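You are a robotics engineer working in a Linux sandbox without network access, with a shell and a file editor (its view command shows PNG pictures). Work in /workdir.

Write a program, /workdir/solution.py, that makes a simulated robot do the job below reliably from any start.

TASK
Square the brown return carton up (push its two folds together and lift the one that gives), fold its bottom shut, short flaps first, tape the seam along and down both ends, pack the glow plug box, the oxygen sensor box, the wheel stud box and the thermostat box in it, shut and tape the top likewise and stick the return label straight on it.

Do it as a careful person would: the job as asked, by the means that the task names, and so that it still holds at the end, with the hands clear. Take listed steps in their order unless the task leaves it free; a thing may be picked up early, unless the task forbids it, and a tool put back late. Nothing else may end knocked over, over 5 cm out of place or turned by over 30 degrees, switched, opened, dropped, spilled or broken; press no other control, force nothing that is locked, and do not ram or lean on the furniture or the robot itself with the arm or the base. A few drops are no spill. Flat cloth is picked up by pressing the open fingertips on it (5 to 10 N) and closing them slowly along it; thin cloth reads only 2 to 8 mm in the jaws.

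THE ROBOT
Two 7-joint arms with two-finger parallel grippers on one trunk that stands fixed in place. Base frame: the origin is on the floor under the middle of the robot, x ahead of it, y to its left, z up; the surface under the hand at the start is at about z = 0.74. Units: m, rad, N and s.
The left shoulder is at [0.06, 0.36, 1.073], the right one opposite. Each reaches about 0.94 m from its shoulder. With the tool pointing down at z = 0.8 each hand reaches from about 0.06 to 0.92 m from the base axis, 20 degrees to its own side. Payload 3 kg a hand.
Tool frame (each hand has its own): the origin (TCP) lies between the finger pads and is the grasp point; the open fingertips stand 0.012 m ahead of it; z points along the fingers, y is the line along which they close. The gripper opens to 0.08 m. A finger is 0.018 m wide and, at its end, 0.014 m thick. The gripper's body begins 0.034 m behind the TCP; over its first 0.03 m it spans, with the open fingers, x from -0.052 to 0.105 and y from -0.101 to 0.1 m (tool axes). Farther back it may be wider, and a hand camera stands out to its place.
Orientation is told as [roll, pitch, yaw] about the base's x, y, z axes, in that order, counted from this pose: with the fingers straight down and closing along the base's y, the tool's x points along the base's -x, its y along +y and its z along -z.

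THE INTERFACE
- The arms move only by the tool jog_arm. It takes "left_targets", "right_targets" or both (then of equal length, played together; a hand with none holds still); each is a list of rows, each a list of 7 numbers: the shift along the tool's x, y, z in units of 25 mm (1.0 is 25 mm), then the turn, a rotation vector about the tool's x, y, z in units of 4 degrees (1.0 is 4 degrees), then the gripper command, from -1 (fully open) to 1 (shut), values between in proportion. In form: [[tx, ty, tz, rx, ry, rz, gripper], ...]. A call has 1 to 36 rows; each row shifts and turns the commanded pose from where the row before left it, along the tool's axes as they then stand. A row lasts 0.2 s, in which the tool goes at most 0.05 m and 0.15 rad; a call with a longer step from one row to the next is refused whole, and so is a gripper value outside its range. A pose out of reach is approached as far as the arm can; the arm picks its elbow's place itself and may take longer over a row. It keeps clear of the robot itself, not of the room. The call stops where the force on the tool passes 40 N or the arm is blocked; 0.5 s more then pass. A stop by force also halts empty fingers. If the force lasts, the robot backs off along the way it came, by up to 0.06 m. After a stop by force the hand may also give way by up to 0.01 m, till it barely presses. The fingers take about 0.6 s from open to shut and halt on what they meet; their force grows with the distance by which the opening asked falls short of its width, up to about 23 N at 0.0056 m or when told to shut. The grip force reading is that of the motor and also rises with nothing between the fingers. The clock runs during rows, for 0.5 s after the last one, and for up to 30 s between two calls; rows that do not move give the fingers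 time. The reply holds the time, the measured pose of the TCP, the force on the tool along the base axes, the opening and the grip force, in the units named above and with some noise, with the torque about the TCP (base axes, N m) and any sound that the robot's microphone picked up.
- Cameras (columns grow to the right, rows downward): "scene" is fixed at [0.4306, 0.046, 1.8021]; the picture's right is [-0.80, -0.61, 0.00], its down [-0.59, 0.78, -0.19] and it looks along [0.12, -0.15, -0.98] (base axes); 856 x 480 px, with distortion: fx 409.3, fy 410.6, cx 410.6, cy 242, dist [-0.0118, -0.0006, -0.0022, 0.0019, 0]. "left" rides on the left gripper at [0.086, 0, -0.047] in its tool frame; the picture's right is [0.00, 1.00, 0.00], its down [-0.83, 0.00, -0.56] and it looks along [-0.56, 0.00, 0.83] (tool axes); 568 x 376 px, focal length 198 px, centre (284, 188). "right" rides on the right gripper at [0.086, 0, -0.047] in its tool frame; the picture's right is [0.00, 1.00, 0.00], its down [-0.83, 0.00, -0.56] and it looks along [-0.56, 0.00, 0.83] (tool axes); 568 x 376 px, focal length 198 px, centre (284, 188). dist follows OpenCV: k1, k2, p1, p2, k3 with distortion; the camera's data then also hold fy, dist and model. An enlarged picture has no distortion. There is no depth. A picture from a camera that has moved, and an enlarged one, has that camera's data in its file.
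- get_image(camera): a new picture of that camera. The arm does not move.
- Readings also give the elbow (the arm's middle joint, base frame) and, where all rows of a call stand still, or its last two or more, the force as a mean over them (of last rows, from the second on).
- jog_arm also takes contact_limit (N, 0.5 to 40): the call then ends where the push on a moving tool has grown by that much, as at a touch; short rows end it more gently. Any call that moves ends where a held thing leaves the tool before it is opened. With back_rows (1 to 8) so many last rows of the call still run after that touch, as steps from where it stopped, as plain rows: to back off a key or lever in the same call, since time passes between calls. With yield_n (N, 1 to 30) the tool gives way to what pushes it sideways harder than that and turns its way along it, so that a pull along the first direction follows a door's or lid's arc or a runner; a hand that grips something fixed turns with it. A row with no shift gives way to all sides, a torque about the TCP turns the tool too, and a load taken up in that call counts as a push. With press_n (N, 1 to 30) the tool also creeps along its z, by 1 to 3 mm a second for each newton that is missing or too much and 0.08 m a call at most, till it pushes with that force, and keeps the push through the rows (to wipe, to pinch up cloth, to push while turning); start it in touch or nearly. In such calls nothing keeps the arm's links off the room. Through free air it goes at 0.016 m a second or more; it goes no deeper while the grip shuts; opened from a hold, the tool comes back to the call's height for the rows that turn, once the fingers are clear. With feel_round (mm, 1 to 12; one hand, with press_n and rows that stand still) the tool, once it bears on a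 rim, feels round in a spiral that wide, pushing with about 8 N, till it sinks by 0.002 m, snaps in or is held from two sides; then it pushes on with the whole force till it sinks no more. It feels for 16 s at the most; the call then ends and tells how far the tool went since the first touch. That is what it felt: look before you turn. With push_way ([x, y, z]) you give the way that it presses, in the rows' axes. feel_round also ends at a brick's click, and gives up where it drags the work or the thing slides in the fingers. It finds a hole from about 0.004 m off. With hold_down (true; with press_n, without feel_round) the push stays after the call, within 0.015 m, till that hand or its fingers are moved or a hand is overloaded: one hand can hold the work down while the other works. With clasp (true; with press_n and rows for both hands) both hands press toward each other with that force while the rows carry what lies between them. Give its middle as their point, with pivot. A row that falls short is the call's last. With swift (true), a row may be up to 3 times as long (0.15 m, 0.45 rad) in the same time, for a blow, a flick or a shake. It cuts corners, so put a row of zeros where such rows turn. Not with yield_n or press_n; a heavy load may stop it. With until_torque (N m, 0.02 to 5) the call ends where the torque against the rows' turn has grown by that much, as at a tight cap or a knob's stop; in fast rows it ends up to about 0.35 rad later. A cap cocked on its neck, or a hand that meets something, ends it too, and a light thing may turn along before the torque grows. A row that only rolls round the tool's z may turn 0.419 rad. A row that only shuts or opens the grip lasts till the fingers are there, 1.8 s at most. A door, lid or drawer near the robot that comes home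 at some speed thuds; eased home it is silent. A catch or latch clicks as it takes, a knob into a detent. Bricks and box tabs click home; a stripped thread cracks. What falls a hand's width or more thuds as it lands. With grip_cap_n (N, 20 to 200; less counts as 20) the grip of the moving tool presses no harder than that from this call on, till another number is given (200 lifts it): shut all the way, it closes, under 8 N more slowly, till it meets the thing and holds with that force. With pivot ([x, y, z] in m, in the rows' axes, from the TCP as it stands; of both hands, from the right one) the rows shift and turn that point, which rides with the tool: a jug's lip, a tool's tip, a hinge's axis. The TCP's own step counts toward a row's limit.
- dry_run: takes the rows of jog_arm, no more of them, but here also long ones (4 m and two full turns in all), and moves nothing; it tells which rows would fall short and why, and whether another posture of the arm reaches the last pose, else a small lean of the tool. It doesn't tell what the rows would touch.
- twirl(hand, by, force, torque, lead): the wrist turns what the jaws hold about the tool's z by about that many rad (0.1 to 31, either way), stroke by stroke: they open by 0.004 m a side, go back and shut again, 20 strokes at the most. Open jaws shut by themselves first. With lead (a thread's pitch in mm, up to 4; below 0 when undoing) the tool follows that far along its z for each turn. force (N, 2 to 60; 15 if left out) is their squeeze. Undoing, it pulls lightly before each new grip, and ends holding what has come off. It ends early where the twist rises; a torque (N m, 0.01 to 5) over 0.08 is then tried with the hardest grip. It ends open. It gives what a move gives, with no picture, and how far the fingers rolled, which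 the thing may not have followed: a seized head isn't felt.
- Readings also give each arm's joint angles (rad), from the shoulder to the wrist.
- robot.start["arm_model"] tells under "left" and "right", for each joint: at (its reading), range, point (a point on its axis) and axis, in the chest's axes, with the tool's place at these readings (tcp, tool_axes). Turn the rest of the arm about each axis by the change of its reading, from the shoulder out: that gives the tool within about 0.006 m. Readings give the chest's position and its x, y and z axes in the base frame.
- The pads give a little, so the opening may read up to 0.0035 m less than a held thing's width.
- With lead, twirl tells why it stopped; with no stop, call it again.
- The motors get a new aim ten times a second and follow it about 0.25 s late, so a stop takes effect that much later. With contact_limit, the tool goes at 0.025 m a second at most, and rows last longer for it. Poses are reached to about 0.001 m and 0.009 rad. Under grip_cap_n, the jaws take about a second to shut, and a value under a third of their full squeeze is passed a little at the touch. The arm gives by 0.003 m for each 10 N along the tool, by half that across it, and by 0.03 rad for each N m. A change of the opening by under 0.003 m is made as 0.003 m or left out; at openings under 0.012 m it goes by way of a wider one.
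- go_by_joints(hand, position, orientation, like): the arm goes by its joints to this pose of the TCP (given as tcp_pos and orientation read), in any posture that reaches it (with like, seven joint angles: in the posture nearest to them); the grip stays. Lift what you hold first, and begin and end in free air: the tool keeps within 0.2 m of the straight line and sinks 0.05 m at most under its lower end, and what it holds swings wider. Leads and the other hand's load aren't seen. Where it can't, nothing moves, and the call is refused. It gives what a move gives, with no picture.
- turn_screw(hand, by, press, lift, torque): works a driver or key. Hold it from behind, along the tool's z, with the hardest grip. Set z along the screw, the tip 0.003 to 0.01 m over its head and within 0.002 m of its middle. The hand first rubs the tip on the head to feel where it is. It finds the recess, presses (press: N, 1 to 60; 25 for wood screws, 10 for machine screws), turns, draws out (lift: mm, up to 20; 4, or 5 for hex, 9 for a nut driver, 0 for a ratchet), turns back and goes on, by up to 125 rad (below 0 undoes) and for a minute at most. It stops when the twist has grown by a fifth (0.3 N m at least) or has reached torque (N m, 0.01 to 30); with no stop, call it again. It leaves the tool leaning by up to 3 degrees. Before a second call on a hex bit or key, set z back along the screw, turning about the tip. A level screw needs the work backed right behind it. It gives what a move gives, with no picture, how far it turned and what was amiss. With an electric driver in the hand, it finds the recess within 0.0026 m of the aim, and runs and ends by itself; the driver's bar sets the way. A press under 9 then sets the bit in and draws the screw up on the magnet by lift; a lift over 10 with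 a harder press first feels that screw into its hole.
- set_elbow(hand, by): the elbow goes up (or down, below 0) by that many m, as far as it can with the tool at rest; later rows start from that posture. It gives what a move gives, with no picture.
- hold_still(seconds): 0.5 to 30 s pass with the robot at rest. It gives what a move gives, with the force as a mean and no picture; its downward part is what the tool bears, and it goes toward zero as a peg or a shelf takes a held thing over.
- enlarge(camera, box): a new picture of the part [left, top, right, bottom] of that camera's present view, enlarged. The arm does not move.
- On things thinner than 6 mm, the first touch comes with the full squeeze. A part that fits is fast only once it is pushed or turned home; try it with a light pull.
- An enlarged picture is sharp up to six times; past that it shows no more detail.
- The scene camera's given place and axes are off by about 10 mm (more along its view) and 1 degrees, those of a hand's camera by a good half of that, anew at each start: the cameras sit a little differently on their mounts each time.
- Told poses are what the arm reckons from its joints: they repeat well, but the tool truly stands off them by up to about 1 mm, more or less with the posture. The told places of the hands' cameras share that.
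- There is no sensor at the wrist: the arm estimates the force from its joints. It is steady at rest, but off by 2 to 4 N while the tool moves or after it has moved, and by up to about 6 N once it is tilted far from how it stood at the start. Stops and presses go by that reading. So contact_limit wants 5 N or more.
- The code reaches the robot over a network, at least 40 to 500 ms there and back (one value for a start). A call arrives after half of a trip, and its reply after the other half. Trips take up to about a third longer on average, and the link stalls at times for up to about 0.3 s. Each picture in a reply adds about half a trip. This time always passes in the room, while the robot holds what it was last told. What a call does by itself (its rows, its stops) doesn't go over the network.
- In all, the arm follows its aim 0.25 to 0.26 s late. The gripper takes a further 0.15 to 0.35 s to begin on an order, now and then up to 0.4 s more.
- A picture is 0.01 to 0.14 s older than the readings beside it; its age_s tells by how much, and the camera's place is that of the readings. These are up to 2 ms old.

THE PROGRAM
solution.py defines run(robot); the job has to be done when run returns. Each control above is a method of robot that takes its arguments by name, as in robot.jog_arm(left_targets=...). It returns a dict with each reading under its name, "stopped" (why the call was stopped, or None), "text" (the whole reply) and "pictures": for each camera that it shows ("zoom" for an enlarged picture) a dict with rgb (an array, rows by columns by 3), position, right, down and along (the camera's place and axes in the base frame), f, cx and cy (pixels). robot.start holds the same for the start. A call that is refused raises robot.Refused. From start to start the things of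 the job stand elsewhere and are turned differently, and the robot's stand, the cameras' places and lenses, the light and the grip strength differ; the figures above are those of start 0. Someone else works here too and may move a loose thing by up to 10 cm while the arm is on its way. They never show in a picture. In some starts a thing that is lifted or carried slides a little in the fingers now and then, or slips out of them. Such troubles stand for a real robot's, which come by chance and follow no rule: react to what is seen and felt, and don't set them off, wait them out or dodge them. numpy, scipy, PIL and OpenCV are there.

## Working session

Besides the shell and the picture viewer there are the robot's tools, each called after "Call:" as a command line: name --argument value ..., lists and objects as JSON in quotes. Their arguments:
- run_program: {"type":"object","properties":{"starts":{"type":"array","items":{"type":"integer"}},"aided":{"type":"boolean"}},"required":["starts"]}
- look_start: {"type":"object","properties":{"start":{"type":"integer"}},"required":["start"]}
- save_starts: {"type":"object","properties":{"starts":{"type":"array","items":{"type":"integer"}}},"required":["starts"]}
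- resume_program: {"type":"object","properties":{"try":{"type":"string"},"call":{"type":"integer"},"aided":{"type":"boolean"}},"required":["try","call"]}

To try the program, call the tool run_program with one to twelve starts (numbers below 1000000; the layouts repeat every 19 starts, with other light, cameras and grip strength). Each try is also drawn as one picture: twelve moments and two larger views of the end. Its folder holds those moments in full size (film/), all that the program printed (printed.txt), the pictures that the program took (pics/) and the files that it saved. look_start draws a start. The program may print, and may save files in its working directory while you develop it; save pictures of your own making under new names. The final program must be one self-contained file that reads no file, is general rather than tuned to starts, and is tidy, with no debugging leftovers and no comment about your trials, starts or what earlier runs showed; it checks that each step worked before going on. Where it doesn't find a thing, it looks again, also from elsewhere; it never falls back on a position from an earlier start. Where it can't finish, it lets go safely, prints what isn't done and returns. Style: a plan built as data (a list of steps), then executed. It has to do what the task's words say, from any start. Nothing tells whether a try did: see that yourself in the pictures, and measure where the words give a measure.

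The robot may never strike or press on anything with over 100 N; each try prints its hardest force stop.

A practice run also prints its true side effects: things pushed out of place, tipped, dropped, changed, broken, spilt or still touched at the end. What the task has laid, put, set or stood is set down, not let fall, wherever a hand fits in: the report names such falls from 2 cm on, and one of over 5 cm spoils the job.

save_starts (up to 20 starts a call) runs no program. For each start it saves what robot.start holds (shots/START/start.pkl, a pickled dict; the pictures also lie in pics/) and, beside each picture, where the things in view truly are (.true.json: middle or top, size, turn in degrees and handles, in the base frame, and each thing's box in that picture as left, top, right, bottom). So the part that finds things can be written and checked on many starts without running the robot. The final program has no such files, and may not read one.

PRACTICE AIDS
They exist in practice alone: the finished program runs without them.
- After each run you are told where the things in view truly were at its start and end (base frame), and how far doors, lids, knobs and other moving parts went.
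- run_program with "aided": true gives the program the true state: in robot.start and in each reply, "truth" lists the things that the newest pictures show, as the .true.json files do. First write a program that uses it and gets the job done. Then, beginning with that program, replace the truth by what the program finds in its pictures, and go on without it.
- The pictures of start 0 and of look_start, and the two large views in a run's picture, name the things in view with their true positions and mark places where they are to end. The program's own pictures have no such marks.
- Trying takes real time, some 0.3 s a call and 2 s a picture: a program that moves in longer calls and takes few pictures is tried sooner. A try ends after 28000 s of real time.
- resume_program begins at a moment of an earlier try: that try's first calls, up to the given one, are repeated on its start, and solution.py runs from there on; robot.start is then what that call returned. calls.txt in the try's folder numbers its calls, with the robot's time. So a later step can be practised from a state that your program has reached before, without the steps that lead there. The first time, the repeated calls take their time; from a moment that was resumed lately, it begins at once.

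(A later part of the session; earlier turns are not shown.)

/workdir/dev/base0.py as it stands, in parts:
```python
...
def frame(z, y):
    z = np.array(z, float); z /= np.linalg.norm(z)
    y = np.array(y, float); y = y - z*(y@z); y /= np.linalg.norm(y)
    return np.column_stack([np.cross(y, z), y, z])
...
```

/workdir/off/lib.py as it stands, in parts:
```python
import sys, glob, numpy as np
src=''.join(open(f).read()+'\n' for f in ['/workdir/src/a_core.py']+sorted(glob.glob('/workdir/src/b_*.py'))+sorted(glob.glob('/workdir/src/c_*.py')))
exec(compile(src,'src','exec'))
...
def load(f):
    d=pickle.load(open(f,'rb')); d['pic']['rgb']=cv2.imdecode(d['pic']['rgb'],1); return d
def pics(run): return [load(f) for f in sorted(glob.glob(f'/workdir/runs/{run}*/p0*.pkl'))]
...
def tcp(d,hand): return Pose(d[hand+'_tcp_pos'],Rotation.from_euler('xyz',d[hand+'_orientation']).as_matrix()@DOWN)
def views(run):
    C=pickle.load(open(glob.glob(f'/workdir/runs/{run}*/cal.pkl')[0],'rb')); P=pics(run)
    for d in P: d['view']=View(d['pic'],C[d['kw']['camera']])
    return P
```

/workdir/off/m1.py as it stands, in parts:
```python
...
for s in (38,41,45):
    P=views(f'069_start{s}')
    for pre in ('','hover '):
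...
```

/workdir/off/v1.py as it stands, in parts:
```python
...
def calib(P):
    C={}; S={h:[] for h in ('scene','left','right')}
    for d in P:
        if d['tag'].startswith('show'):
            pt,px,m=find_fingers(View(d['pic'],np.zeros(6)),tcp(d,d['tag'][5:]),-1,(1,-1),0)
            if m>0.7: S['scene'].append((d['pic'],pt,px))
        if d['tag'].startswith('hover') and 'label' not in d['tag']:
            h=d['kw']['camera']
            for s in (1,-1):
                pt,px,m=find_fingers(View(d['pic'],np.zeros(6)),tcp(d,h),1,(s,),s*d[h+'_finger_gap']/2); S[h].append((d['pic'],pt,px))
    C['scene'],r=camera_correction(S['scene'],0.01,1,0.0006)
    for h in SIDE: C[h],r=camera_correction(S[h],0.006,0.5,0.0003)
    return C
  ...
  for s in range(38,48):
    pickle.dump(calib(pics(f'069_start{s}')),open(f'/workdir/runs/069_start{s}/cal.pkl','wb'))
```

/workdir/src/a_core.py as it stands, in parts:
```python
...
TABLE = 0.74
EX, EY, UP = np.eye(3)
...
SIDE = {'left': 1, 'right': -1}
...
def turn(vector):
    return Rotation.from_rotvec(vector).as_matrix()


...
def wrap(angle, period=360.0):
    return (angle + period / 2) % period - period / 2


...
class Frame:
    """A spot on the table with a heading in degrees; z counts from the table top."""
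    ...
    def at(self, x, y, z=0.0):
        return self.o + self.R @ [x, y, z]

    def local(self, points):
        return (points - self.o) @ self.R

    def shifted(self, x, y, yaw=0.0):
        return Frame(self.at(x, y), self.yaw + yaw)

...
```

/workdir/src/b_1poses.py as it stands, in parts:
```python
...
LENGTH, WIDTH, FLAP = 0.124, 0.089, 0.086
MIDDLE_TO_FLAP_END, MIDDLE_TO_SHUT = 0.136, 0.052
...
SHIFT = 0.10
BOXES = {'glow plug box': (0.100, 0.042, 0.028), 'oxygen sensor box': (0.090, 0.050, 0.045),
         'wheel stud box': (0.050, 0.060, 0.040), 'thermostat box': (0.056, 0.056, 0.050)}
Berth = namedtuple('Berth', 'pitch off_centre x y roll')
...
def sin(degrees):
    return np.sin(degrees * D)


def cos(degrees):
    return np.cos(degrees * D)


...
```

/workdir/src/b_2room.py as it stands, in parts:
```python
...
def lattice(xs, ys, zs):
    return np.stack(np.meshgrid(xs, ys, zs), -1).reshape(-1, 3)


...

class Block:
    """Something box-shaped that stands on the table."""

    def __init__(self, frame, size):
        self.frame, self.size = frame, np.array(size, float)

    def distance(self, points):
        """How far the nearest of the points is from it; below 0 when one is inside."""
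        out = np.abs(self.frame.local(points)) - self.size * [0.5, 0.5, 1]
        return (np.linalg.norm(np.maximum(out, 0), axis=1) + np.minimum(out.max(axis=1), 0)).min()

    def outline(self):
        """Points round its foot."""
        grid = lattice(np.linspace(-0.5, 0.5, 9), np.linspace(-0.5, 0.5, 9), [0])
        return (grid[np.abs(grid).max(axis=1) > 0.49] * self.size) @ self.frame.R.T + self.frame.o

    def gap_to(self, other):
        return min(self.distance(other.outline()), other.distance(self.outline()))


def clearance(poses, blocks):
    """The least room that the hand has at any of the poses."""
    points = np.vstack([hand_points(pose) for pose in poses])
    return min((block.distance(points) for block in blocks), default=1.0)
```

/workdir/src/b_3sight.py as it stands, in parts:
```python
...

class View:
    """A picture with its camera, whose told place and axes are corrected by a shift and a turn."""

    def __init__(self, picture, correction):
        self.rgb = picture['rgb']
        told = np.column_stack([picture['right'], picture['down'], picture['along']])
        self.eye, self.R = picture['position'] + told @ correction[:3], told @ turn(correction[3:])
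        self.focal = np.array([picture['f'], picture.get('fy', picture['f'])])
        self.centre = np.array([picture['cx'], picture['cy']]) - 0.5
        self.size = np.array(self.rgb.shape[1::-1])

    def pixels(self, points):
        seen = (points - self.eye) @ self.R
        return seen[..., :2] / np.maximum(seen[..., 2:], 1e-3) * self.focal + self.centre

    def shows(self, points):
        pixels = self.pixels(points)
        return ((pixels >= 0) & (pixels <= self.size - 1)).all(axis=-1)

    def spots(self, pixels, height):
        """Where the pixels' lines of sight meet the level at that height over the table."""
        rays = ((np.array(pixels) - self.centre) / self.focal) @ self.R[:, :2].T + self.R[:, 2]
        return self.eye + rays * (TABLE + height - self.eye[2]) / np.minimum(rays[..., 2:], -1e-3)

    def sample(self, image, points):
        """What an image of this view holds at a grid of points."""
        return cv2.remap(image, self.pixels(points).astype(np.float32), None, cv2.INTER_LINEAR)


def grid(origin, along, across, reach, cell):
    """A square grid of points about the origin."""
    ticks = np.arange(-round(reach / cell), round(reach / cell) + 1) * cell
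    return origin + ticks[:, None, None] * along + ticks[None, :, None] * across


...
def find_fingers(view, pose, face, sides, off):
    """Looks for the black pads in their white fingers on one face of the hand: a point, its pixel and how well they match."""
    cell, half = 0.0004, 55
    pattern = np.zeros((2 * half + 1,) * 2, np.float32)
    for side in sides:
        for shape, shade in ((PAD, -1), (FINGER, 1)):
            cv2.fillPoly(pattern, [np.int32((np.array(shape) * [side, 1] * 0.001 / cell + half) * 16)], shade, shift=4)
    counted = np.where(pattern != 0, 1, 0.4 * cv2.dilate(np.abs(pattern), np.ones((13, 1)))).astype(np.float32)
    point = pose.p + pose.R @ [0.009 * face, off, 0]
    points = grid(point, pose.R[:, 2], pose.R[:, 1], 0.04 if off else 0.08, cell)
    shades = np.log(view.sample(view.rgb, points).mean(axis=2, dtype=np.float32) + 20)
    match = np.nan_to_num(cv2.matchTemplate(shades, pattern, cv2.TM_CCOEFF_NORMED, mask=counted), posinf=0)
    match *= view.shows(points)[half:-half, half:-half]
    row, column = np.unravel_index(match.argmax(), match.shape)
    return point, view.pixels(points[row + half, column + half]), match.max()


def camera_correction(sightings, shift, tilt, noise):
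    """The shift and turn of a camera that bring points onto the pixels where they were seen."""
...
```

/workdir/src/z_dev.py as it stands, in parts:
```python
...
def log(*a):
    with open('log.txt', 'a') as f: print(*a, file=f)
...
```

View /workdir/view/a.png

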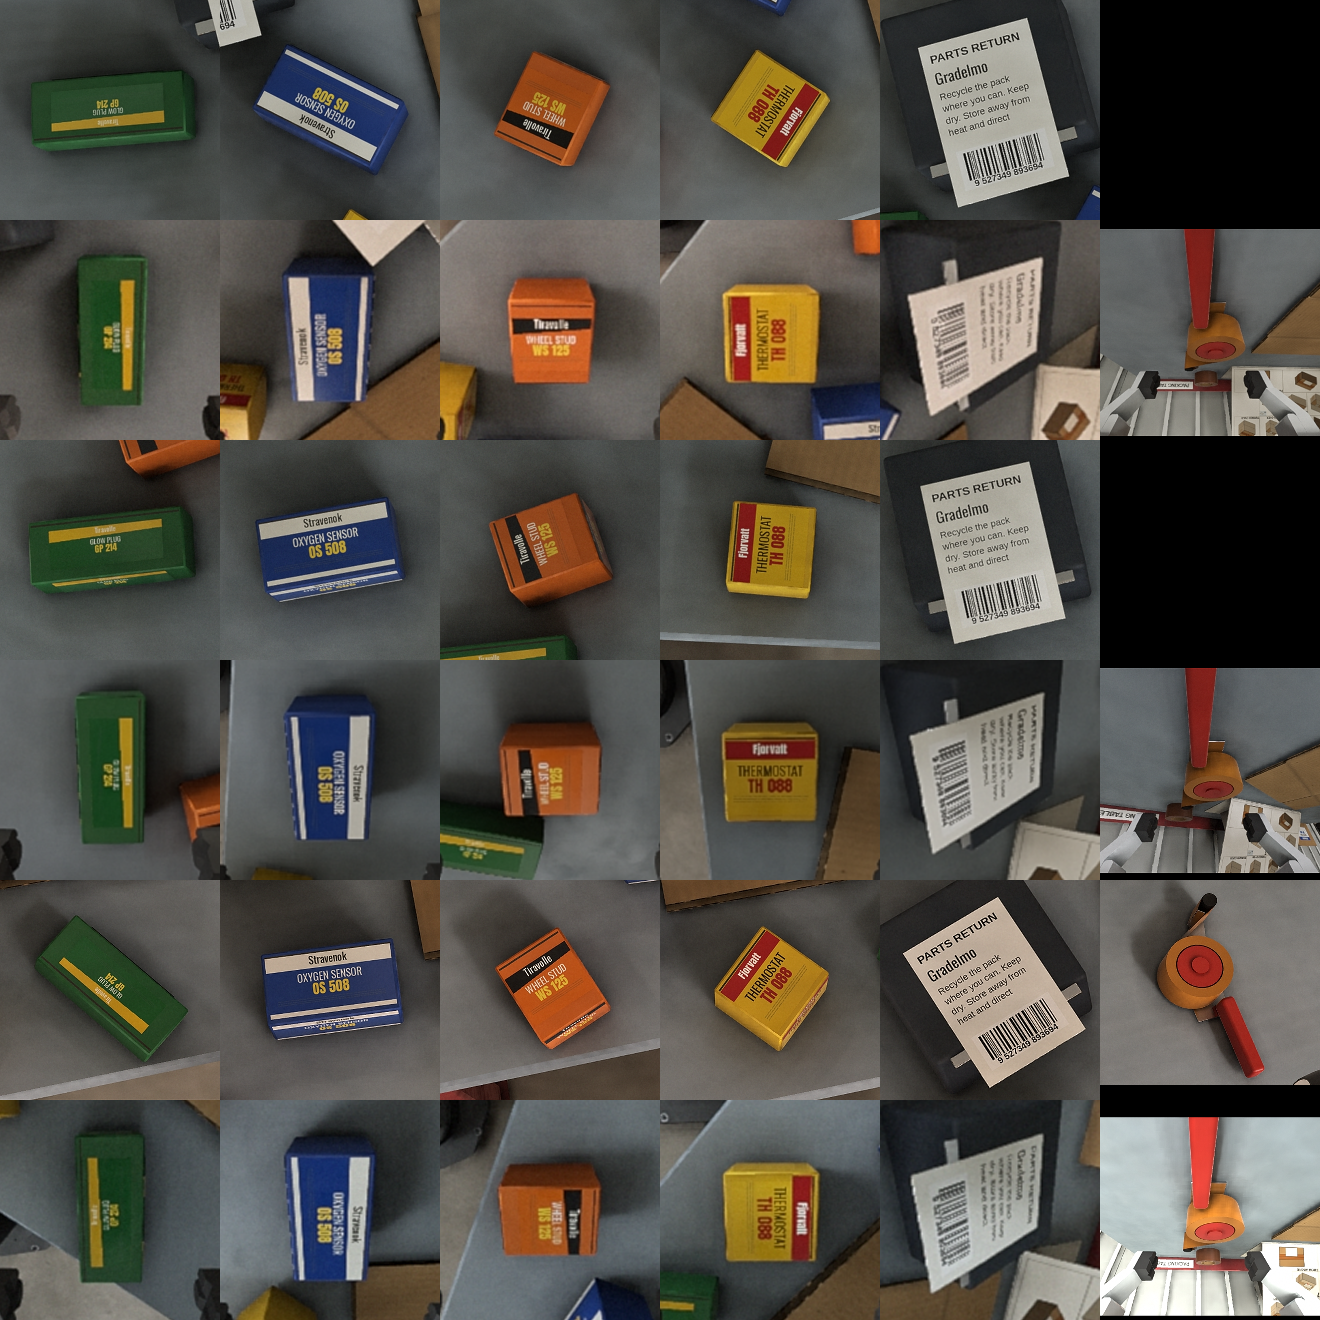

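```bash
cd /workdir/off; cat > m2.py <<'E'
from lib import *
def tints(rgb):
    l=np.log(cv2.GaussianBlur(rgb.astype(np.float32),(0,0),0.7)+4); return l[...,[0,2]]-l[...,1:2]
W=900; img=np.full((W,W,3),255,'u1')
def put(ab,col):
    ab=ab[np.random.permutation(len(ab))[:150]]
    for a,b in ab:
        cv2.circle(img,(int(330+a*300),int(300-b*300)),1,col,-1)
COL={'glow plug box':(0,160,0),'oxygen sensor box':(0,0,255),'wheel stud box':(255,120,0),'thermostat box':(200,200,0),'carton':(90,50,20),'floor':(255,0,255),'table':(0,200,200)}
casts={}
for s in range(38,48):
    P=views(f'069_start{s}'); T=P[-1]['all']
    for d in P:
        if d['tag'].startswith(('show','fingers')): continue
        v=d['view']; t=tints(v.rgb)
        g=lattice(np.linspace(0.55,0.8,30),np.linspace(-0.7,0.25,90),[TABLE]); g=g[v.shows(g)]
        if len(g)<30: continue
        ab=v.sample(t,g[None])[0]; ab=ab[np.linalg.norm(ab,axis=1)<0.25]; c=np.median(ab,0)
        casts.setdefault((s,d['kw']['camera']),[]).append(c); t=t-casts[(s,d['kw']['camera'])][0]
        put(ab-casts[(s,d['kw']['camera'])][0],COL['table'])
        for n in [*BOXES,'carton']:
            f=Frame(T[n]['centre'],T[n]['yaw']+(90 if n=='carton' else 0))
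            pts=lattice([-.13,.13],[-.28,.11],[0.012]) if n=='carton' else lattice([-.5,.5],[-.5,.5],[0,1])*BOXES[n]
            pts=pts@f.R.T+f.o
            if not v.shows(pts).all(): continue
            m=np.zeros(t.shape[:2],'u1'); cv2.fillConvexPoly(m,cv2.convexHull(np.int32(v.pixels(pts))),1); m=cv2.erode(m,np.ones((5,5)))
            put(t[m>0],COL[n])
        if d['tag']=='full':
            g=lattice(np.linspace(0.1,0.23,10),np.linspace(-0.3,0.25,40),[TABLE]); g=g[v.shows(g)]
            if len(g): put(v.sample(t,g[None])[0],COL['floor'])
for r in (0.2,0.4,0.6,0.8,1.0): cv2.circle(img,(330,300),int(r*300),(0,0,0),1)
for a in range(0,360,15): cv2.line(img,(330,300),(int(330+600*cos(a)),int(300-600*sin(a))),(170,170,170) if a%90 else (0,0,0),1)
cv2.imwrite('../view/a.png',img[:,:,::-1])
for k,v in casts.items():
    if k[0] in(38,41,45): print(k,np.round(np.array(v),2).tolist())
E
python3 m2.py
```

```text
(38, 'scene') [[-0.05000000074505806, -0.009999999776482582], [-0.05000000074505806, -0.009999999776482582], [-0.05000000074505806, -0.029999999329447746], [-0.05000000074505806, -0.019999999552965164], [-0.05000000074505806, -0.029999999329447746], [-0.03999999910593033, -0.019999999552965164], [-0.05000000074505806, -0.009999999776482582]]
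(38, 'right') [[-0.029999999329447746, -0.019999999552965164], [-0.019999999552965164, -0.009999999776482582]]
(38, 'left') [[0.05999999865889549, -0.07999999821186066], [0.05000000074505806, -0.05999999865889549], [0.05999999865889549, -0.07000000029802322], [0.03999999910593033, -0.05000000074505806], [0.03999999910593033, -0.05000000074505806]]
(41, 'scene') [[-0.03999999910593033, -0.019999999552965164], [-0.03999999910593033, -0.019999999552965164], [-0.029999999329447746, -0.03999999910593033], [-0.05000000074505806, -0.029999999329447746], [-0.029999999329447746, -0.03999999910593033], [-0.05000000074505806, -0.019999999552965164], [-0.03999999910593033, -0.029999999329447746]]
(41, 'right') [[-0.03999999910593033, 0.009999999776482582], [-0.03999999910593033, 0.009999999776482582]]
(41, 'left') [[-0.019999999552965164, -0.029999999329447746], [-0.029999999329447746, -0.0], [-0.019999999552965164, -0.019999999552965164], [-0.029999999329447746, -0.019999999552965164], [-0.03999999910593033, -0.019999999552965164]]
(45, 'scene') [[0.03999999910593033, -0.05000000074505806], [0.03999999910593033, -0.05000000074505806], [0.03999999910593033, -0.05999999865889549], [0.03999999910593033, -0.07000000029802322], [0.03999999910593033, -0.05999999865889549], [0.029999999329447746, -0.03999999910593033]]
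(45, 'right') [[-0.05999999865889549, -0.009999999776482582]]
(45, 'left') [[-0.05000000074505806, 0.0], [0.029999999329447746, -0.07999999821186066], [-0.03999999910593033, 0.0], [-0.07999999821186066, 0.029999999329447746], [-0.07999999821186066, 0.019999999552965164]]
```

View /workdir/view/a.png

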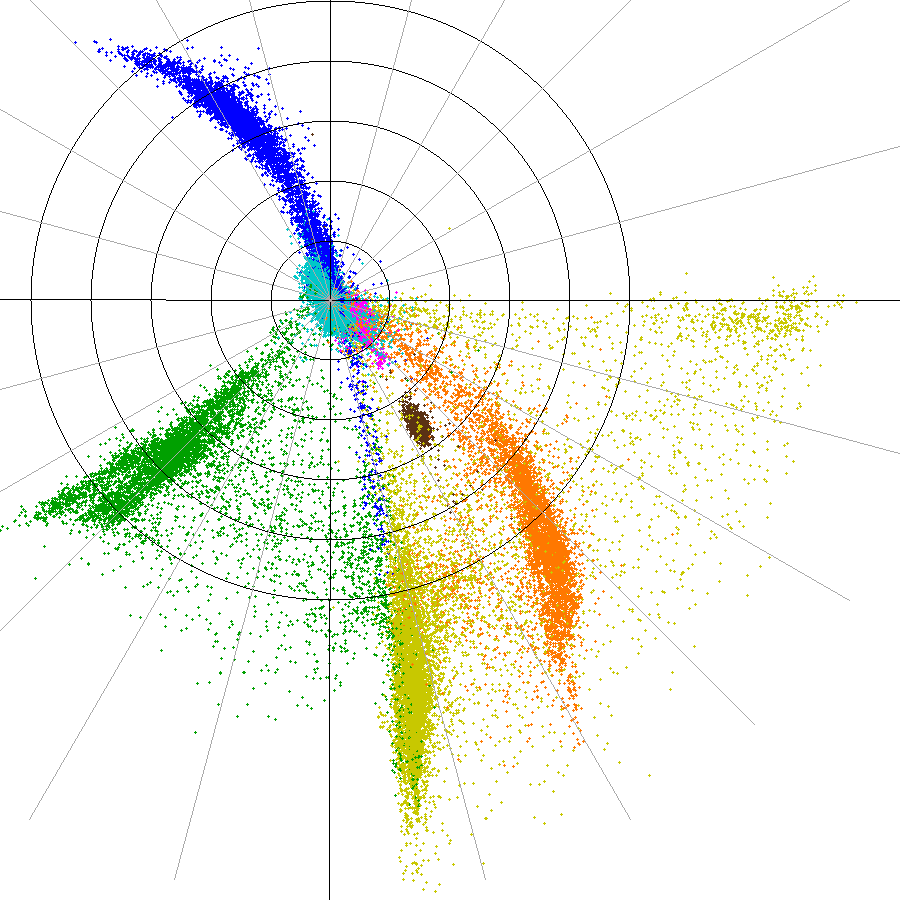

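```bash
cd /workdir/src; python3 - <<'E'
s=open('b_3sight.py').read()
a=s.index('class View'); b=s.index('def grid')
s=s[:a]+'''class View:
    """A picture with its camera, whose told place and axes are corrected by a shift and a turn."""

    def __init__(self, picture, correction):
        self.rgb = picture['rgb']
        told = np.column_stack([picture['right'], picture['down'], picture['along']])
        self.eye, self.R = picture['position'] + told @ correction[:3], told @ turn(correction[3:])
        self.focal = np.array([picture['f'], picture.get('fy', picture['f'])])
        self.centre = np.array([picture['cx'], picture['cy']]) - 0.5
        self.lens = picture.get('dist', np.zeros(5))
        self.size = np.array(self.rgb.shape[1::-1])

    def pixels(self, points):
        seen = (points - self.eye) @ self.R
        x, y = (np.clip(seen[..., k] / np.maximum(seen[..., 2], 1e-3), -1.6, 1.6) for k in (0, 1))
        (k1, k2, p1, p2, k3), r2 = self.lens, x * x + y * y
        swell = 1 + r2 * (k1 + r2 * (k2 + r2 * k3)) + 2 * (p1 * y + p2 * x)
        return np.stack([x * swell + p2 * r2, y * swell + p1 * r2], axis=-1) * self.focal + self.centre

    def shows(self, points):
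        pixels = self.pixels(points)
        return ((pixels >= 0) & (pixels <= self.size - 1)).all(axis=-1)

    def sample(self, points):
        """The colours at a grid of points."""
        return cv2.remap(self.rgb, self.pixels(points).astype(np.float32), None, cv2.INTER_LINEAR).astype(np.float32)


'''+s[b:]
s=s.replace("view.sample(view.rgb, points).mean(axis=2, dtype=np.float32)","view.sample(points).mean(axis=2)")
s=s.rstrip()+'''


Colour = namedtuple('Colour', 'hue spread strength')
COLOURS = {'glow plug box': Colour(-140, 25, 0.3), 'oxygen sensor box': Colour(122, 23, 0.33), 'wheel stud box': Colour(-46, 16, 0.72),
           'thermostat box': Colour(-78, 10, 0.7), 'red': Colour(-7, 14, 0.65), 'board': Colour(-55, 17, 0.33)}


def tints(rgb):
    """The logarithms of red and of blue over green."""
    shades = np.log(rgb + 4)
    return shades[..., ::2] - shades[..., 1:2]


class Map:
    """A view redrawn from above, as it falls on a level over the table; its colours count from the table's."""

    def __init__(self, view, middle, height, reach, cell):
        self.eye, self.cell = view.eye, cell
        self.points = grid(np.array([middle[0], middle[1], TABLE + height]), EX, EY, reach, cell)
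        self.shown = view.shows(self.points)
        strip = lattice(np.linspace(0.55, 0.8, 26), np.linspace(-0.7, 0.3, 101), [TABLE])[None]
        table = view.sample(strip)[view.shows(strip)]
        table = table[np.linalg.norm(tints(table), axis=1) < 0.25]
        table = np.median(table, axis=0) if len(table) > 50 else np.full(3, np.median(view.rgb))
        rgb = cv2.GaussianBlur(view.sample(self.points), (0, 0), 0.7)
        self.tint, self.light = tints(rgb) - tints(table), rgb.mean(axis=2) / table.mean()
        self.strength = np.linalg.norm(self.tint, axis=2)

    def coloured(self, name):
        colour = COLOURS[name]
        hue = np.arctan2(self.tint[..., 1], self.tint[..., 0]) / D
        return (np.abs(wrap(hue - colour.hue)) < colour.spread) & (self.strength > colour.strength) & self.shown

    def smoothed(self, mask, how, width):
        brush = cv2.getStructuringElement(cv2.MORPH_ELLIPSE, (2 * round(width / self.cell / 2) + 1,) * 2)
        return cv2.morphologyEx(np.uint8(mask), how, brush) > 0

    def patches(self, mask, least, convex=False):
        """The connected parts of a mask that have at least that area, with their holes filled, the largest first."""
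        found = cv2.findContours(np.uint8(mask), cv2.RETR_EXTERNAL, cv2.CHAIN_APPROX_SIMPLE)[0]
        found = sorted((c for c in found if cv2.contourArea(c) * self.cell ** 2 > least), key=cv2.contourArea, reverse=True)
        return [cv2.fillPoly(np.zeros(mask.shape, np.uint8), [cv2.convexHull(c) if convex else c], 1) > 0 for c in found]

    def rectangle(self, patch):
        """The middle of the rectangle round a patch and the heading of its long side."""
        (x, y), (a, b), yaw = cv2.minAreaRect(np.float32(self.points[patch][:, :2]))
        return x, y, yaw + 90 * (b > a)

    def draw(self, parts):
        """The cells that convex parts, each given by its corners, would cover."""
        mask, corner = np.zeros(self.shown.shape, np.uint8), self.points[0, 0]
        for part in parts:
            spots = self.eye + (part - self.eye) * (corner[2] - self.eye[2]) / np.minimum(part[:, 2:] - self.eye[2], -0.01)
            cv2.fillConvexPoly(mask, cv2.convexHull(np.int32((spots - corner)[:, 1::-1] / self.cell * 16)), 1, shift=4)
        return mask

    def fit(self, patch, shape, guess, steps):
        """The values that make a shape cover the patch best, and the share that both then have in common."""
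        seen, shown = np.uint8(patch & self.shown), np.uint8(self.shown)

        def misfit(values):
            drawn = self.draw(shape(*values)) & shown
            return 1 - cv2.countNonZero(drawn & seen) / max(1, cv2.countNonZero(drawn | seen))

        values = np.array(guess, float)
        for scale in (1, 0.4, -0.2):
            simplex = np.vstack([values, values + np.diag(steps) * scale])
            values = minimize(misfit, values, method='Nelder-Mead', options=dict(initial_simplex=simplex, xatol=1, fatol=3e-5)).x
        return values, 1 - misfit(values)


'''
open('b_3sight.py','w').write(s)
s=open('b_2room.py').read()
a=s.index('class Block'); b=s.index('def clearance')
s=s[:a]+'''class Block:
    """Something box-shaped that stands on the table, perhaps leaning along its x by so much for each metre of height."""

    def __init__(self, frame, size, lean=0.0):
        self.frame, self.size, self.lean = frame, np.array(size, float), lean

    def distance(self, points):
        """How far the nearest of the points is from it; below 0 when one is inside."""
        local = self.frame.local(points)
        out = np.abs(local - local[:, 2:] * self.lean * EX) - self.size * [0.5, 0.5, 1]
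        return (np.linalg.norm(np.maximum(out, 0), axis=1) + np.minimum(out.max(axis=1), 0)).min()

    def corners(self):
        return self.frame.place(lattice([-0.5, 0.5], [-0.5, 0.5], [0, 1]) * self.size)

    def outline(self):
        """Points round its foot."""
        points = lattice(np.linspace(-0.5, 0.5, 9), np.linspace(-0.5, 0.5, 9), [0])
        return self.frame.place(points[np.abs(points).max(axis=1) > 0.49] * self.size)

    def gap_to(self, other):
        return min(self.distance(other.outline()), other.distance(self.outline()))


'''+s[b:]
open('b_2room.py','w').write(s)
s=open('a_core.py').read()
s=s.replace('''    def local(self, points):''','''    def place(self, points):
        return points @ self.R.T + self.o

    def local(self, points):''')
open('a_core.py','w').write(s)
E
cat > b_4finders.py <<'E'
# ---------------------------------------------------------------- finding the things

BLANK = lattice([-0.136, 0.136], [-0.29, 0.12], [0, 0.01])
LABEL = lattice([-0.057, 0.057], [-0.038, 0.038], [0])
FEEDER_HEIGHT = 0.075
HUB = np.array([0.036, 0.009, 0.053])
GUN_RED = [HUB + 0.037 * np.column_stack([cos(np.arange(0, 360, 15)), sin(np.arange(0, 360, 15)), np.zeros(24)]),
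           lattice([-0.153, -0.028], [-0.0295, -0.0045], [0.012, 0.043])]
WHOLE_TABLE = (0.65, -0.15), 0.75


def rigid(*parts):
    """The shape of parts that lie at some place and heading."""
    return lambda x, y, yaw: [Frame((x, y), yaw).place(part) for part in parts]


def best_of(findings, least):
    share, found = max(findings, key=lambda finding: finding[0], default=(0, None))
    return found if share > least else None


def spots_of(view, height, least, most, pick):
    """The middles of the patches of about the right area that pick marks anywhere on the table."""
    chart = Map(view, WHOLE_TABLE[0], height, WHOLE_TABLE[1], 0.0025)
    return [chart.points[patch].mean(axis=0) for patch in chart.patches(pick(chart), least) if patch.sum() * chart.cell ** 2 < most]


def box_colour(name):
    return lambda chart: chart.smoothed(chart.smoothed(chart.coloured(name), cv2.MORPH_OPEN, 0.002), cv2.MORPH_CLOSE, 0.016)


def find_box(view, name, near, floor=0.0):
    """The box near a spot, on whichever face it lies."""
    chart, findings = Map(view, near, floor + 0.04, 0.11, 0.0006), []
    length, width, height = BOXES[name]
    for patch in chart.patches(box_colour(name)(chart), 0.0009, convex=True):
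        x, y, yaw = chart.rectangle(patch)
        for favour, size in ((0.02, (length, width, height)), (0, (length, height, width)), (0, (width, height, length))):
            shape = rigid(lattice([-0.5, 0.5], [-0.5, 0.5], [0, 1]) * size + UP * floor)
            for quarter in (0, 90) if size[0] < 0.07 else (0,):
                values, share = chart.fit(patch, shape, (x, y, yaw + quarter), (0.004, 0.004, 6))
                if view.shows(shape(*values)[0]).all():
                    findings.append((share + favour, Block(Frame(values, values[2]), size)))
    return best_of(findings, 0.85)


def find_blank(view):
    chart, findings = Map(view, WHOLE_TABLE[0], 0.01, WHOLE_TABLE[1], 0.0015), []
    board = chart.smoothed(chart.smoothed(chart.coloured('board') & (chart.strength < 0.7), cv2.MORPH_CLOSE, 0.012), cv2.MORPH_OPEN, 0.012)
    for patch in chart.patches(board, 0.06):
        x, y, yaw = chart.rectangle(chart.smoothed(patch, cv2.MORPH_OPEN, 0.05))
        guess = Frame((x, y), wrap(yaw - 90, 180)).shifted(0, -BLANK[:, 1].mean())
        values, share = chart.fit(patch, rigid(BLANK), (*guess.o[:2], guess.yaw), (0.008, 0.008, 3))
        findings.append((share, Frame(values, values[2])))
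    return best_of(findings, 0.85)


def paper(chart):
    return chart.smoothed((chart.light > 1.45) & (chart.strength < 0.3), cv2.MORPH_CLOSE, 0.005)


def find_label(view, near, height=FEEDER_HEIGHT):
    """The label near a spot, its x along its length."""
    chart, findings = Map(view, near, height, 0.12, 0.0006), []
    for patch in chart.patches(paper(chart), 0.005):
        patch = chart.smoothed(patch, cv2.MORPH_OPEN, 0.012)
        if patch.any():
            values, share = chart.fit(patch, rigid(LABEL + UP * height), chart.rectangle(patch), (0.003, 0.003, 3))
            findings.append((share, Frame(values, wrap(values[2], 180))))
    return best_of(findings, 0.88)


def find_label_on_feeder(view, near):
    label = find_label(view, near)
    if label is None:
        return None
    chart = Map(view, label.at(0.072, 0), FEEDER_HEIGHT, 0.006, 0.002)
    return label if np.median(chart.light) < 0.8 and np.median(chart.strength) < 0.3 else None


def gun_hub(chart):
    return chart.smoothed(chart.smoothed(chart.coloured('red'), cv2.MORPH_CLOSE, 0.008), cv2.MORPH_OPEN, 0.056)


def find_gun(view, near):
    """The tape gun whose red hub is near a spot."""
    chart = Map(view, near, HUB[2], 0.22, 0.001)
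    red, shape = chart.smoothed(chart.coloured('red'), cv2.MORPH_CLOSE, 0.004), rigid(*GUN_RED)
    guesses = [(*Frame(near, yaw).at(*-HUB)[:2], yaw) for yaw in range(-180, 180, 5)]
    guess = max(guesses, key=lambda values: (chart.draw(shape(*values)) & red).sum())
    red &= chart.smoothed(chart.draw(shape(*guess)), cv2.MORPH_DILATE, 0.03)
    values, share = chart.fit(red, shape, guess, (0.004, 0.004, 3))
    gun = Frame(values, values[2])
    return gun if share > 0.75 and view.shows(np.array([gun.at(*HUB), gun.at(-0.09, -0.017, 0.04)])).all() else None


def find_poster(view):
    """The large sheet that leans back at the far side of the table."""
    chart = Map(view, WHOLE_TABLE[0], 0, WHOLE_TABLE[1], 0.0025)
    ahead = (chart.points[..., 0] > 0.6) & (np.abs(chart.points[..., 1] + 0.25) < 0.5)
    for patch in chart.patches(chart.smoothed(paper(chart), cv2.MORPH_OPEN, 0.005) & ahead, 0.015)[:1]:
        points = chart.points[patch]
        left, right = (points[np.argmin(points @ [1, -0.6 * side, 0])] for side in SIDE.values())
        foot = Frame((left + right) / 2, np.arctan2(right[0] - left[0], left[1] - right[1]) / D)
        return Block(foot.shifted(0.1, 0), (0.2, np.linalg.norm(left - right), 0.28), lean=0.38)


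def find_table(view):
    """How near the table's top comes and how far to the left it goes."""
    chart = Map(view, WHOLE_TABLE[0], 0, WHOLE_TABLE[1], 0.005)
    x, y = chart.points[:, 0, 0], chart.points[0, :, 1]
    warm = np.clip(chart.tint @ [1, -1] - 0.09, -0.09, 0.09) * (chart.shown & (chart.strength < 0.3) & (chart.light < 1.5)) + 0.001
    front = x[np.argmax(np.cumsum(warm[:, np.abs(y + 0.15) < 0.4].sum(axis=1))[x < 0.7])]
    left = y[np.argmin(np.cumsum(warm[(x > front) & (x < front + 0.3)].sum(axis=0)))]
    return front, left


def lying_shape(ahead):
    """The carton on its side, open toward the robot, its top face shifted to the left by skew."""
    def shape(x, y, yaw, skew):
        corners = lattice([-MIDDLE_TO_FLAP_END, ahead], [-LENGTH, LENGTH], [0, 2 * WIDTH])
        return [Frame((x, y), yaw).place(corners + (corners[:, 2:] / WIDTH - 1) * skew * EY)]
    return shape


def standing_shape(rim):
    """The standing carton with its four upper flaps each at its own angle, its far wall shifted to the left by skew."""
    def shape(x, y, yaw, skew, *angles):
        parts = [lattice([-WIDTH, WIDTH], [-LENGTH, LENGTH], [0, rim])]
        for out, angle in zip((EY, -EY, -EX, EX), np.clip(angles, -100, 90)):
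            hinge = (out + np.outer([-1, 1], np.cross(UP, out))) * [WIDTH - 0.006, LENGTH - 0.006, 0] + out * 0.005 + UP * (rim - 0.002)
            parts.append(np.vstack([hinge, hinge + FLAP * (UP * cos(angle) - out * sin(angle))]))
        return [Frame((x, y), yaw).place(part + part[:, :1] / WIDTH * skew * EY) for part in parts]
    return shape


def find_carton(view, near, shape, flaps, others):
    """The carton in some shape near a frame: its frame, how well the shape fits, its skew and the angles of its flaps."""
    chart = Map(view, near.o, 0.15, 0.36, 0.0015)
    board = chart.smoothed(chart.smoothed(chart.coloured('board'), cv2.MORPH_CLOSE, 0.006), cv2.MORPH_OPEN, 0.003)
    chart.shown &= ~chart.smoothed(chart.draw([block.corners() for block in others]), cv2.MORPH_DILATE, 0.008)
    for patch in chart.patches(board & chart.shown, 0.025)[:1]:
        drawn = chart.draw(shape(*near.o[:2], near.yaw, 0, *flaps)) > 0
        x, y, _ = near.o + chart.points[patch].mean(axis=0) - chart.points[drawn].mean(axis=0)
        values, share = chart.fit(patch, shape, (x, y, near.yaw, 0, *flaps), (0.006, 0.006, 4, 0.004) + (8,) * len(flaps))
        return Frame(values, values[2]), share, values[3], values[4:]
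    return near, 0.0, 0.0, flaps


E
cd ../off; cat > v2.py <<'E'
from lib import *
import time
def err(f,t,dy=0,per=360):
    if f is None: return 'None'
    return '%5.1f %5.1f %5.1f'%(*((f.o[:2]-np.array(t['centre'][:2]))*1000),wrap(f.yaw-t['yaw']-dy,per))
for s in range(38,48):
    P=views(f'069_start{s}'); T=P[-1]['all']; by={d['tag']:d['view'] for d in P}; v=by['full']; t0=time.time()
    print(s,'blank',err(find_blank(v),T['carton'],90),'|',err(find_blank(by['blank']),T['carton'],90),'table',np.round(find_table(v),3), end=' ')
    p=find_poster(v); print('poster',p and (p.frame.o[:2],round(p.frame.yaw),round(p.size[1],2)))
    for n in BOXES:
        S=spots_of(v,0.04,0.0009,0.012,box_colour(n)); B=[find_box(v,n,q) for q in S]
        c=T[n]['centre']; o=[find_box(by[k+n],n,c) if k+n in by else None for k in ('','hover ')]
        print('   ',n[:5],len(S),' | '.join(err(b and b.frame,T[n],0,90 if 'th' in n else 180)+('' if b is None or tuple(b.size)==BOXES[n] else ' FACE') for b in [b for b in B if b]+o))
    S=spots_of(v,FEEDER_HEIGHT,0.005,0.012,paper); B=[find_label_on_feeder(v,q) for q in S]; c=T['return label']['centre']
    print('    label',len(S),' | '.join(err(b,T['return label'],90,180) for b in [b for b in B if b]+[find_label_on_feeder(by[k+'return label'],c) for k in ('','hover ')]))
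    S=spots_of(v,HUB[2],0.002,0.007,gun_hub); B=[find_gun(v,q) for q in S]
    for k in ('red tape gun','ready','hover red tape gun'):
        if k in by: B+= [find_gun(by[k],q) for q in spots_of(by[k],HUB[2],0.002,0.007,gun_hub)] or [None]
    print('    gun',len(S),' | '.join(err(b,T['red tape gun']) for b in B), 't=%.0f'%(time.time()-t0))
E
python3 v2.py
```

```text
38 blank   1.7   1.3   0.0 |   1.7   1.6  -0.0 table [0.4 0.4] poster (array([ 0.98, -0.25]), 0, np.float64(0.41))
    glow  1  -0.8  -2.9   0.3 |  -0.8  -2.4  -0.3 |  -1.2  -3.0   0.2
    oxyge 1  -3.9   1.1   3.1 FACE |  -0.1  -1.1   0.2 | None
    wheel 2   1.7  -2.8   1.1 |   0.8  -2.0   0.4 |  -1.1   2.2   0.2
    therm 1   2.1  -0.5   0.5 |   0.8  -1.0   0.2 |  -0.3   1.7  -1.4
    label 4  -1.4  -1.9   0.0 |  -1.2  -1.2   0.0 |   0.3  -0.9   0.2
    gun 1   3.9   5.2  -0.4 |   2.1   4.6  -0.6 |  -0.4   0.6   0.7 t=2
39 blank   0.4  -0.8   0.0 |   0.4  -0.6   0.0 table [0.49 0.49] poster (array([ 1.08, -0.15]), 0, np.float64(0.41))
    glow  1   0.5  -2.5   0.4 |   0.1  -2.4   0.0 |   2.9  -0.7   0.7
    oxyge 1  -3.6  -2.8  -0.5 FACE |  -1.3  -2.7  -0.4 |   2.1   4.0  -0.6
    wheel 3   1.1  -3.8   1.8 |  -0.4  -1.3   1.6 |  -0.3  -3.6  -0.8 |  -1.2   0.1  -0.9
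    therm 1  -2.8  -4.4   1.8 |  -1.7  -3.9   1.2 |  -2.3  -0.7   0.2
    label 1  -2.8  -2.7   0.1 |  -2.7  -2.4   0.0 |   1.1   0.6  -0.0
    gun 1   0.1   5.3  -0.4 |  -0.5   4.7   0.2 |   0.4   2.3   0.8 t=2
40 blank   1.1  -0.1   0.2 |   1.1  -0.1   0.2 table [0.4  0.44] poster (array([ 0.94, -0.12]), -8, np.float64(0.41))
    glow  1   0.5  -1.2   0.3 |   0.4  -1.4   0.4 |  -1.8   3.3   0.5
    oxyge 1  -4.6  -5.8  -0.8 FACE |  -0.6  -2.6   0.3 |  -2.1   2.3   0.7
    wheel 3   2.9  -3.5   1.9 |   1.5  -3.7  -0.5 |  -0.8   2.3  -1.3
    therm 1   0.5  -2.0   0.6 |  -0.5  -0.9  -0.9
    label 4  -0.9  -1.7   0.1 |  -0.6  -1.9   0.1 |   1.1   0.1  -0.1
    gun 1   3.7   5.3  -0.0 |   2.4   2.1  -0.6 |   1.8   0.3   1.1 t=2
41 blank   0.3  -0.2   0.1 |   0.8   1.2   0.0 table [0.4  0.34] poster (array([ 0.9 , -0.28]), 2, np.float64(0.41))
    glow  1   0.1  -1.6  -0.4 |  -0.0  -1.2   0.3 |   0.4   4.6  -0.3
    oxyge 1   0.6  -0.6   0.1 |  -0.3   4.7   0.3
    wheel 2  -2.2   0.0   3.3 |  -0.8  -0.3   1.7 |   4.8   1.9   0.9
    therm 1  -1.5  -3.9  -0.4 FACE |   0.1  -0.6  -0.2 |   1.1   3.3  -1.6
    label 2  -1.1  -1.4   0.2 |  -0.9  -1.1   0.3 |   1.7   1.1   0.2
    gun 1   1.5   4.9  -1.0 |  -1.1  -2.2   0.1 |  -1.3  -3.2  -0.3 t=2
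42 blank   0.9   2.4  -0.5 |   0.9   2.9  -0.1 table [0.45 0.34] poster (array([ 1.01, -0.26]), 8, np.float64(0.41))
    glow  1 None |  -1.0   0.9   0.3
    oxyge 1  -6.9  -2.4   0.1 FACE |   0.3  -1.7   0.2 |   1.6   1.3   2.1
    wheel 3  -1.0  -3.0   0.7 |  -0.2  -1.5  -0.2 |  -1.1   1.2  -0.6
    therm 1  -0.9   0.3   0.4 |  -0.2   0.0   0.7 |   0.6   1.2   0.5
    label 4  -1.4  -1.0   0.0 |  -0.9  -0.9  -0.2 |   0.6  -2.5  -0.5
    gun 1   2.7   5.7  -1.5 |  -2.8   5.9  -0.8 |  -2.4   1.0   0.5 t=2
43 blank  -0.1  -0.3   0.8 |  -0.2   0.5   0.7 table [0.45 0.39] poster (array([ 0.99, -0.24]), 16, np.float64(0.41))
    glow  1   0.6  -1.6   0.2 |   0.4  -1.3  -0.4 |   3.7   3.5  -0.4
    oxyge 1  -2.2  -0.6   0.3 |   3.9  -0.8   0.6
    wheel 3   0.4  -2.0  -2.4 |   0.7  -2.3  -1.5 |  -3.5   5.2  -0.8
    therm 1  -0.0  -0.0   0.3 |  -0.7  -1.2  -0.8 | None
    label 4  -1.6  -2.5  -0.4 |  -1.2  -2.8  -0.2 |   1.0  -0.7  -0.8
    gun 1   0.5   5.1  -0.7 |   2.6   0.5  -1.5 |   1.7   1.0  -0.5 t=2
44 blank   1.4   1.2  -0.2 |   1.9  -0.2  -0.3 table [0.25 0.39] poster (array([ 0.83, -0.25]), 0, np.float64(0.42))
    glow  1   2.7  -1.3  -0.2 |   2.1  -1.2  -0.4 |   2.3   2.5  -0.6
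    oxyge 1   1.3  -2.1  -1.2 |   0.9   3.1   0.0
    wheel 3   3.4  -1.3  -1.2 |   3.7  -1.8  -1.3 |   2.3  -2.2  -1.2 |   0.8   0.6  -1.0
    therm 1   1.5  -2.2  -2.0 |   0.3   1.0  -1.2
    label 2   0.3  -1.8   0.0 |   0.3  -1.8   0.0 |   3.7  -1.4  -0.1
    gun 1 None |   0.4   3.2  -0.7 |  -2.8  -0.4   0.9 t=2
45 blank  -0.8  -0.2   1.0 |  -1.1   1.2   0.9 table [0.34 0.4 ] poster (array([ 0.91, -0.17]), 1, np.float64(0.41))
    glow  1   1.4   0.1   0.3 |   1.3  -0.2   0.4 |   4.2   2.8   0.6
    oxyge 1   0.4  -2.0   1.0 |   0.6   3.1  -0.4
    wheel 4   1.2  -2.0   2.5 |   0.7  -2.2   1.0 |  -1.4   4.6   0.5
    therm 1   1.5  -0.0   1.7 |  -0.9   2.5   0.8
    label 3  -0.8  -2.5   0.5 |  -1.2  -2.3   0.2 |   0.4   0.8   0.5
    gun 1   2.9   4.8  -0.2 |   0.5   4.7  -0.8 |   3.3   0.7   0.7 t=2
46 blank   1.0  -1.0   0.0 |   0.8   0.1   0.1 table [0.55 0.4 ] poster (array([ 1.13, -0.26]), -7, np.float64(0.41))
    glow  1   0.3  -0.8  -0.1 |  -0.2  -1.0  -0.3 |   0.9   1.0  -0.9
    oxyge 1 None |  -1.2   0.8  -0.7
    wheel 3  -0.1  -2.6  -0.8 |  -0.2  -2.5  -1.3 |  -1.7  -2.0   0.6 |   0.7  -1.3  -1.1
    therm 1  -2.3   1.0  -1.7 FACE |  -0.7  -0.2   0.6 |   0.2  -0.5  -0.5
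    label 2  -1.5  -0.3  -1.0 |  -1.3  -0.2  -0.2 |  -1.2  -2.0  -1.8
    gun 1   2.0   3.7  -0.8 |   0.4   4.0  -1.0 |   0.8  -0.6  -1.0 t=2
47 blank   0.7   0.9   0.0 |   0.6   1.0   0.0 table [0.4  0.45] poster (array([ 0.98, -0.2 ]), 0, np.float64(0.41))
    glow  1   1.1  -1.5  -0.1 |   1.1  -1.8  -0.2 |   0.8   3.1   0.3
    oxyge 1  -4.6  -4.6   0.4 FACE |  -0.6  -1.7  -0.2 |  -0.8   1.1   0.0
    wheel 2   1.3  -1.3   0.0 |   0.2  -1.9   0.2 |  -3.9   2.1   0.7
    therm 1  -0.3  -0.7   0.4 |  -0.2   1.4   0.5
    label 6  -0.7  -1.2   0.0 |  -0.6  -1.2  -0.1 |   0.3  -0.6   0.3
    gun 1   2.8   5.5  -0.9 | None |  -1.7   2.8  -0.7 | None |  -0.9  -0.4   0.7 t=2
```

```bash
cd /workdir/off; cat > v3.py <<'E'
from lib import *
import functools
DATA={s:pics(f'069_start{s}') for s in range(38,48)}
SI={}
for s,P in DATA.items():
    S={h:[] for h in ('scene','left','right')}
    for d in P:
        if d['tag'].startswith('show'):
            po=tcp(d,d['tag'][5:]); pt,px,m=find_fingers(View(d['pic'],np.zeros(6)),po,-1,(1,-1),0)
            if m>0.7: S['scene'].append((d['pic'],pt,px,po.R,0))
        if d['tag'].startswith('hover') and 'label' not in d['tag']:
            h=d['kw']['camera']; po=tcp(d,h)
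            for k in (1,-1):
                pt,px,m=find_fingers(View(d['pic'],np.zeros(6)),po,1,(k,),k*d[h+'_finger_gap']/2); S[h].append((d['pic'],pt,px,po.R,k))
    SI[s]=S
# pixel sightings of true tops
OBS={}
for s,P in DATA.items():
    C=pickle.load(open(f'/workdir/runs/069_start{s}/cal.pkl','rb')); T=P[-1]['all']; O={'scene':[],'left':[]}
    for d in P:
        cam=d['kw']['camera']; v=View(d['pic'],C[cam]); n=d['tag'].replace('hover ','')
        if n in BOXES:
            b=find_box(v,n,T[n]['centre']); z=BOXES[n][2]*0.8
            if b: O[cam].append((d['pic'],v.pixels(b.frame.at(0,0,z)),Frame(T[n]['centre'],0).at(0,0,z),tcp(d,'left').R if cam=='left' else np.eye(3)))
        if n=='return label' and cam=='scene':
            b=find_label(v,T[n]['centre']); O[cam].append((d['pic'],v.pixels(b.at(0,0,.075)),Frame(T[n]['centre'],0).at(0,0,.075),np.eye(3)))
        if n=='blank':
            b=find_blank(v); O[cam]+=3*[(d['pic'],v.pixels(b.at(0,0,.01)),Frame(T['carton']['centre'],0).at(0,0,.01),np.eye(3))]
    OBS[s]=O
def errs(cam,off):
    E=[]
    for s in DATA:
        c,r=camera_correction([(p,pt+R@(np.array(off)*[1,k,1]*1e-3),px) for p,pt,px,R,k in SI[s][cam]],*((0.01,1,0.0006) if cam=='scene' else (0.006,0.5,0.0003)))
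        for p,px,X,R in OBS[s][cam]:
            v=View(p,c); ray=((px-v.centre)/v.focal)@v.R[:,:2].T+v.R[:,2]; Y=v.eye+ray*(X[2]-v.eye[2])/ray[2]; E.append(((Y-X)@R)[:2]*1000)
    E=np.array(E); print(cam,off,'mean',E.mean(0),'sd',E.std(0),'max',np.abs(E).max(0))
for off in ((0,0,0),(0,0,-1),(0,0,-2),(0,0,-3),(2,0,0)): errs('scene',off)
for off in ((0,0,0),(0,0,-1),(0,1,0),(0,-1,0),(1,0,0)): errs('left',off)
E
python3 v3.py
```

```text
scene (0, 0, 0) mean [ 0.2  -0.69] sd [1.04 1.5 ] max [2.67 3.92]
scene (0, 0, -1) mean [ 0.41 -0.13] sd [0.78 0.97] max [1.92 2.41]
scene (0, 0, -2) mean [0.62 0.43] sd [0.77 0.71] max [2.57 2.61]
scene (0, 0, -3) mean [0.82 0.99] sd [1.03 0.96] max [3.42 4.07]
scene (2, 0, 0) mean [ 0.4  -0.16] sd [0.79 1.  ] max [1.93 2.43]
left (0, 0, 0) mean [2.49 0.58] sd [1.59 0.64] max [5.89 2.33]
left (0, 0, -1) mean [1.8  0.58] sd [1.58 0.64] max [5.11 2.33]
left (0, 1, 0) mean [3.37 0.58] sd [1.63 0.65] max [6.87 2.4 ]
left (0, -1, 0) mean [1.62 0.57] sd [1.57 0.63] max [4.92 2.26]
left (1, 0, 0) mean [3.3  0.58] sd [1.6  0.64] max [6.73 2.33]
```

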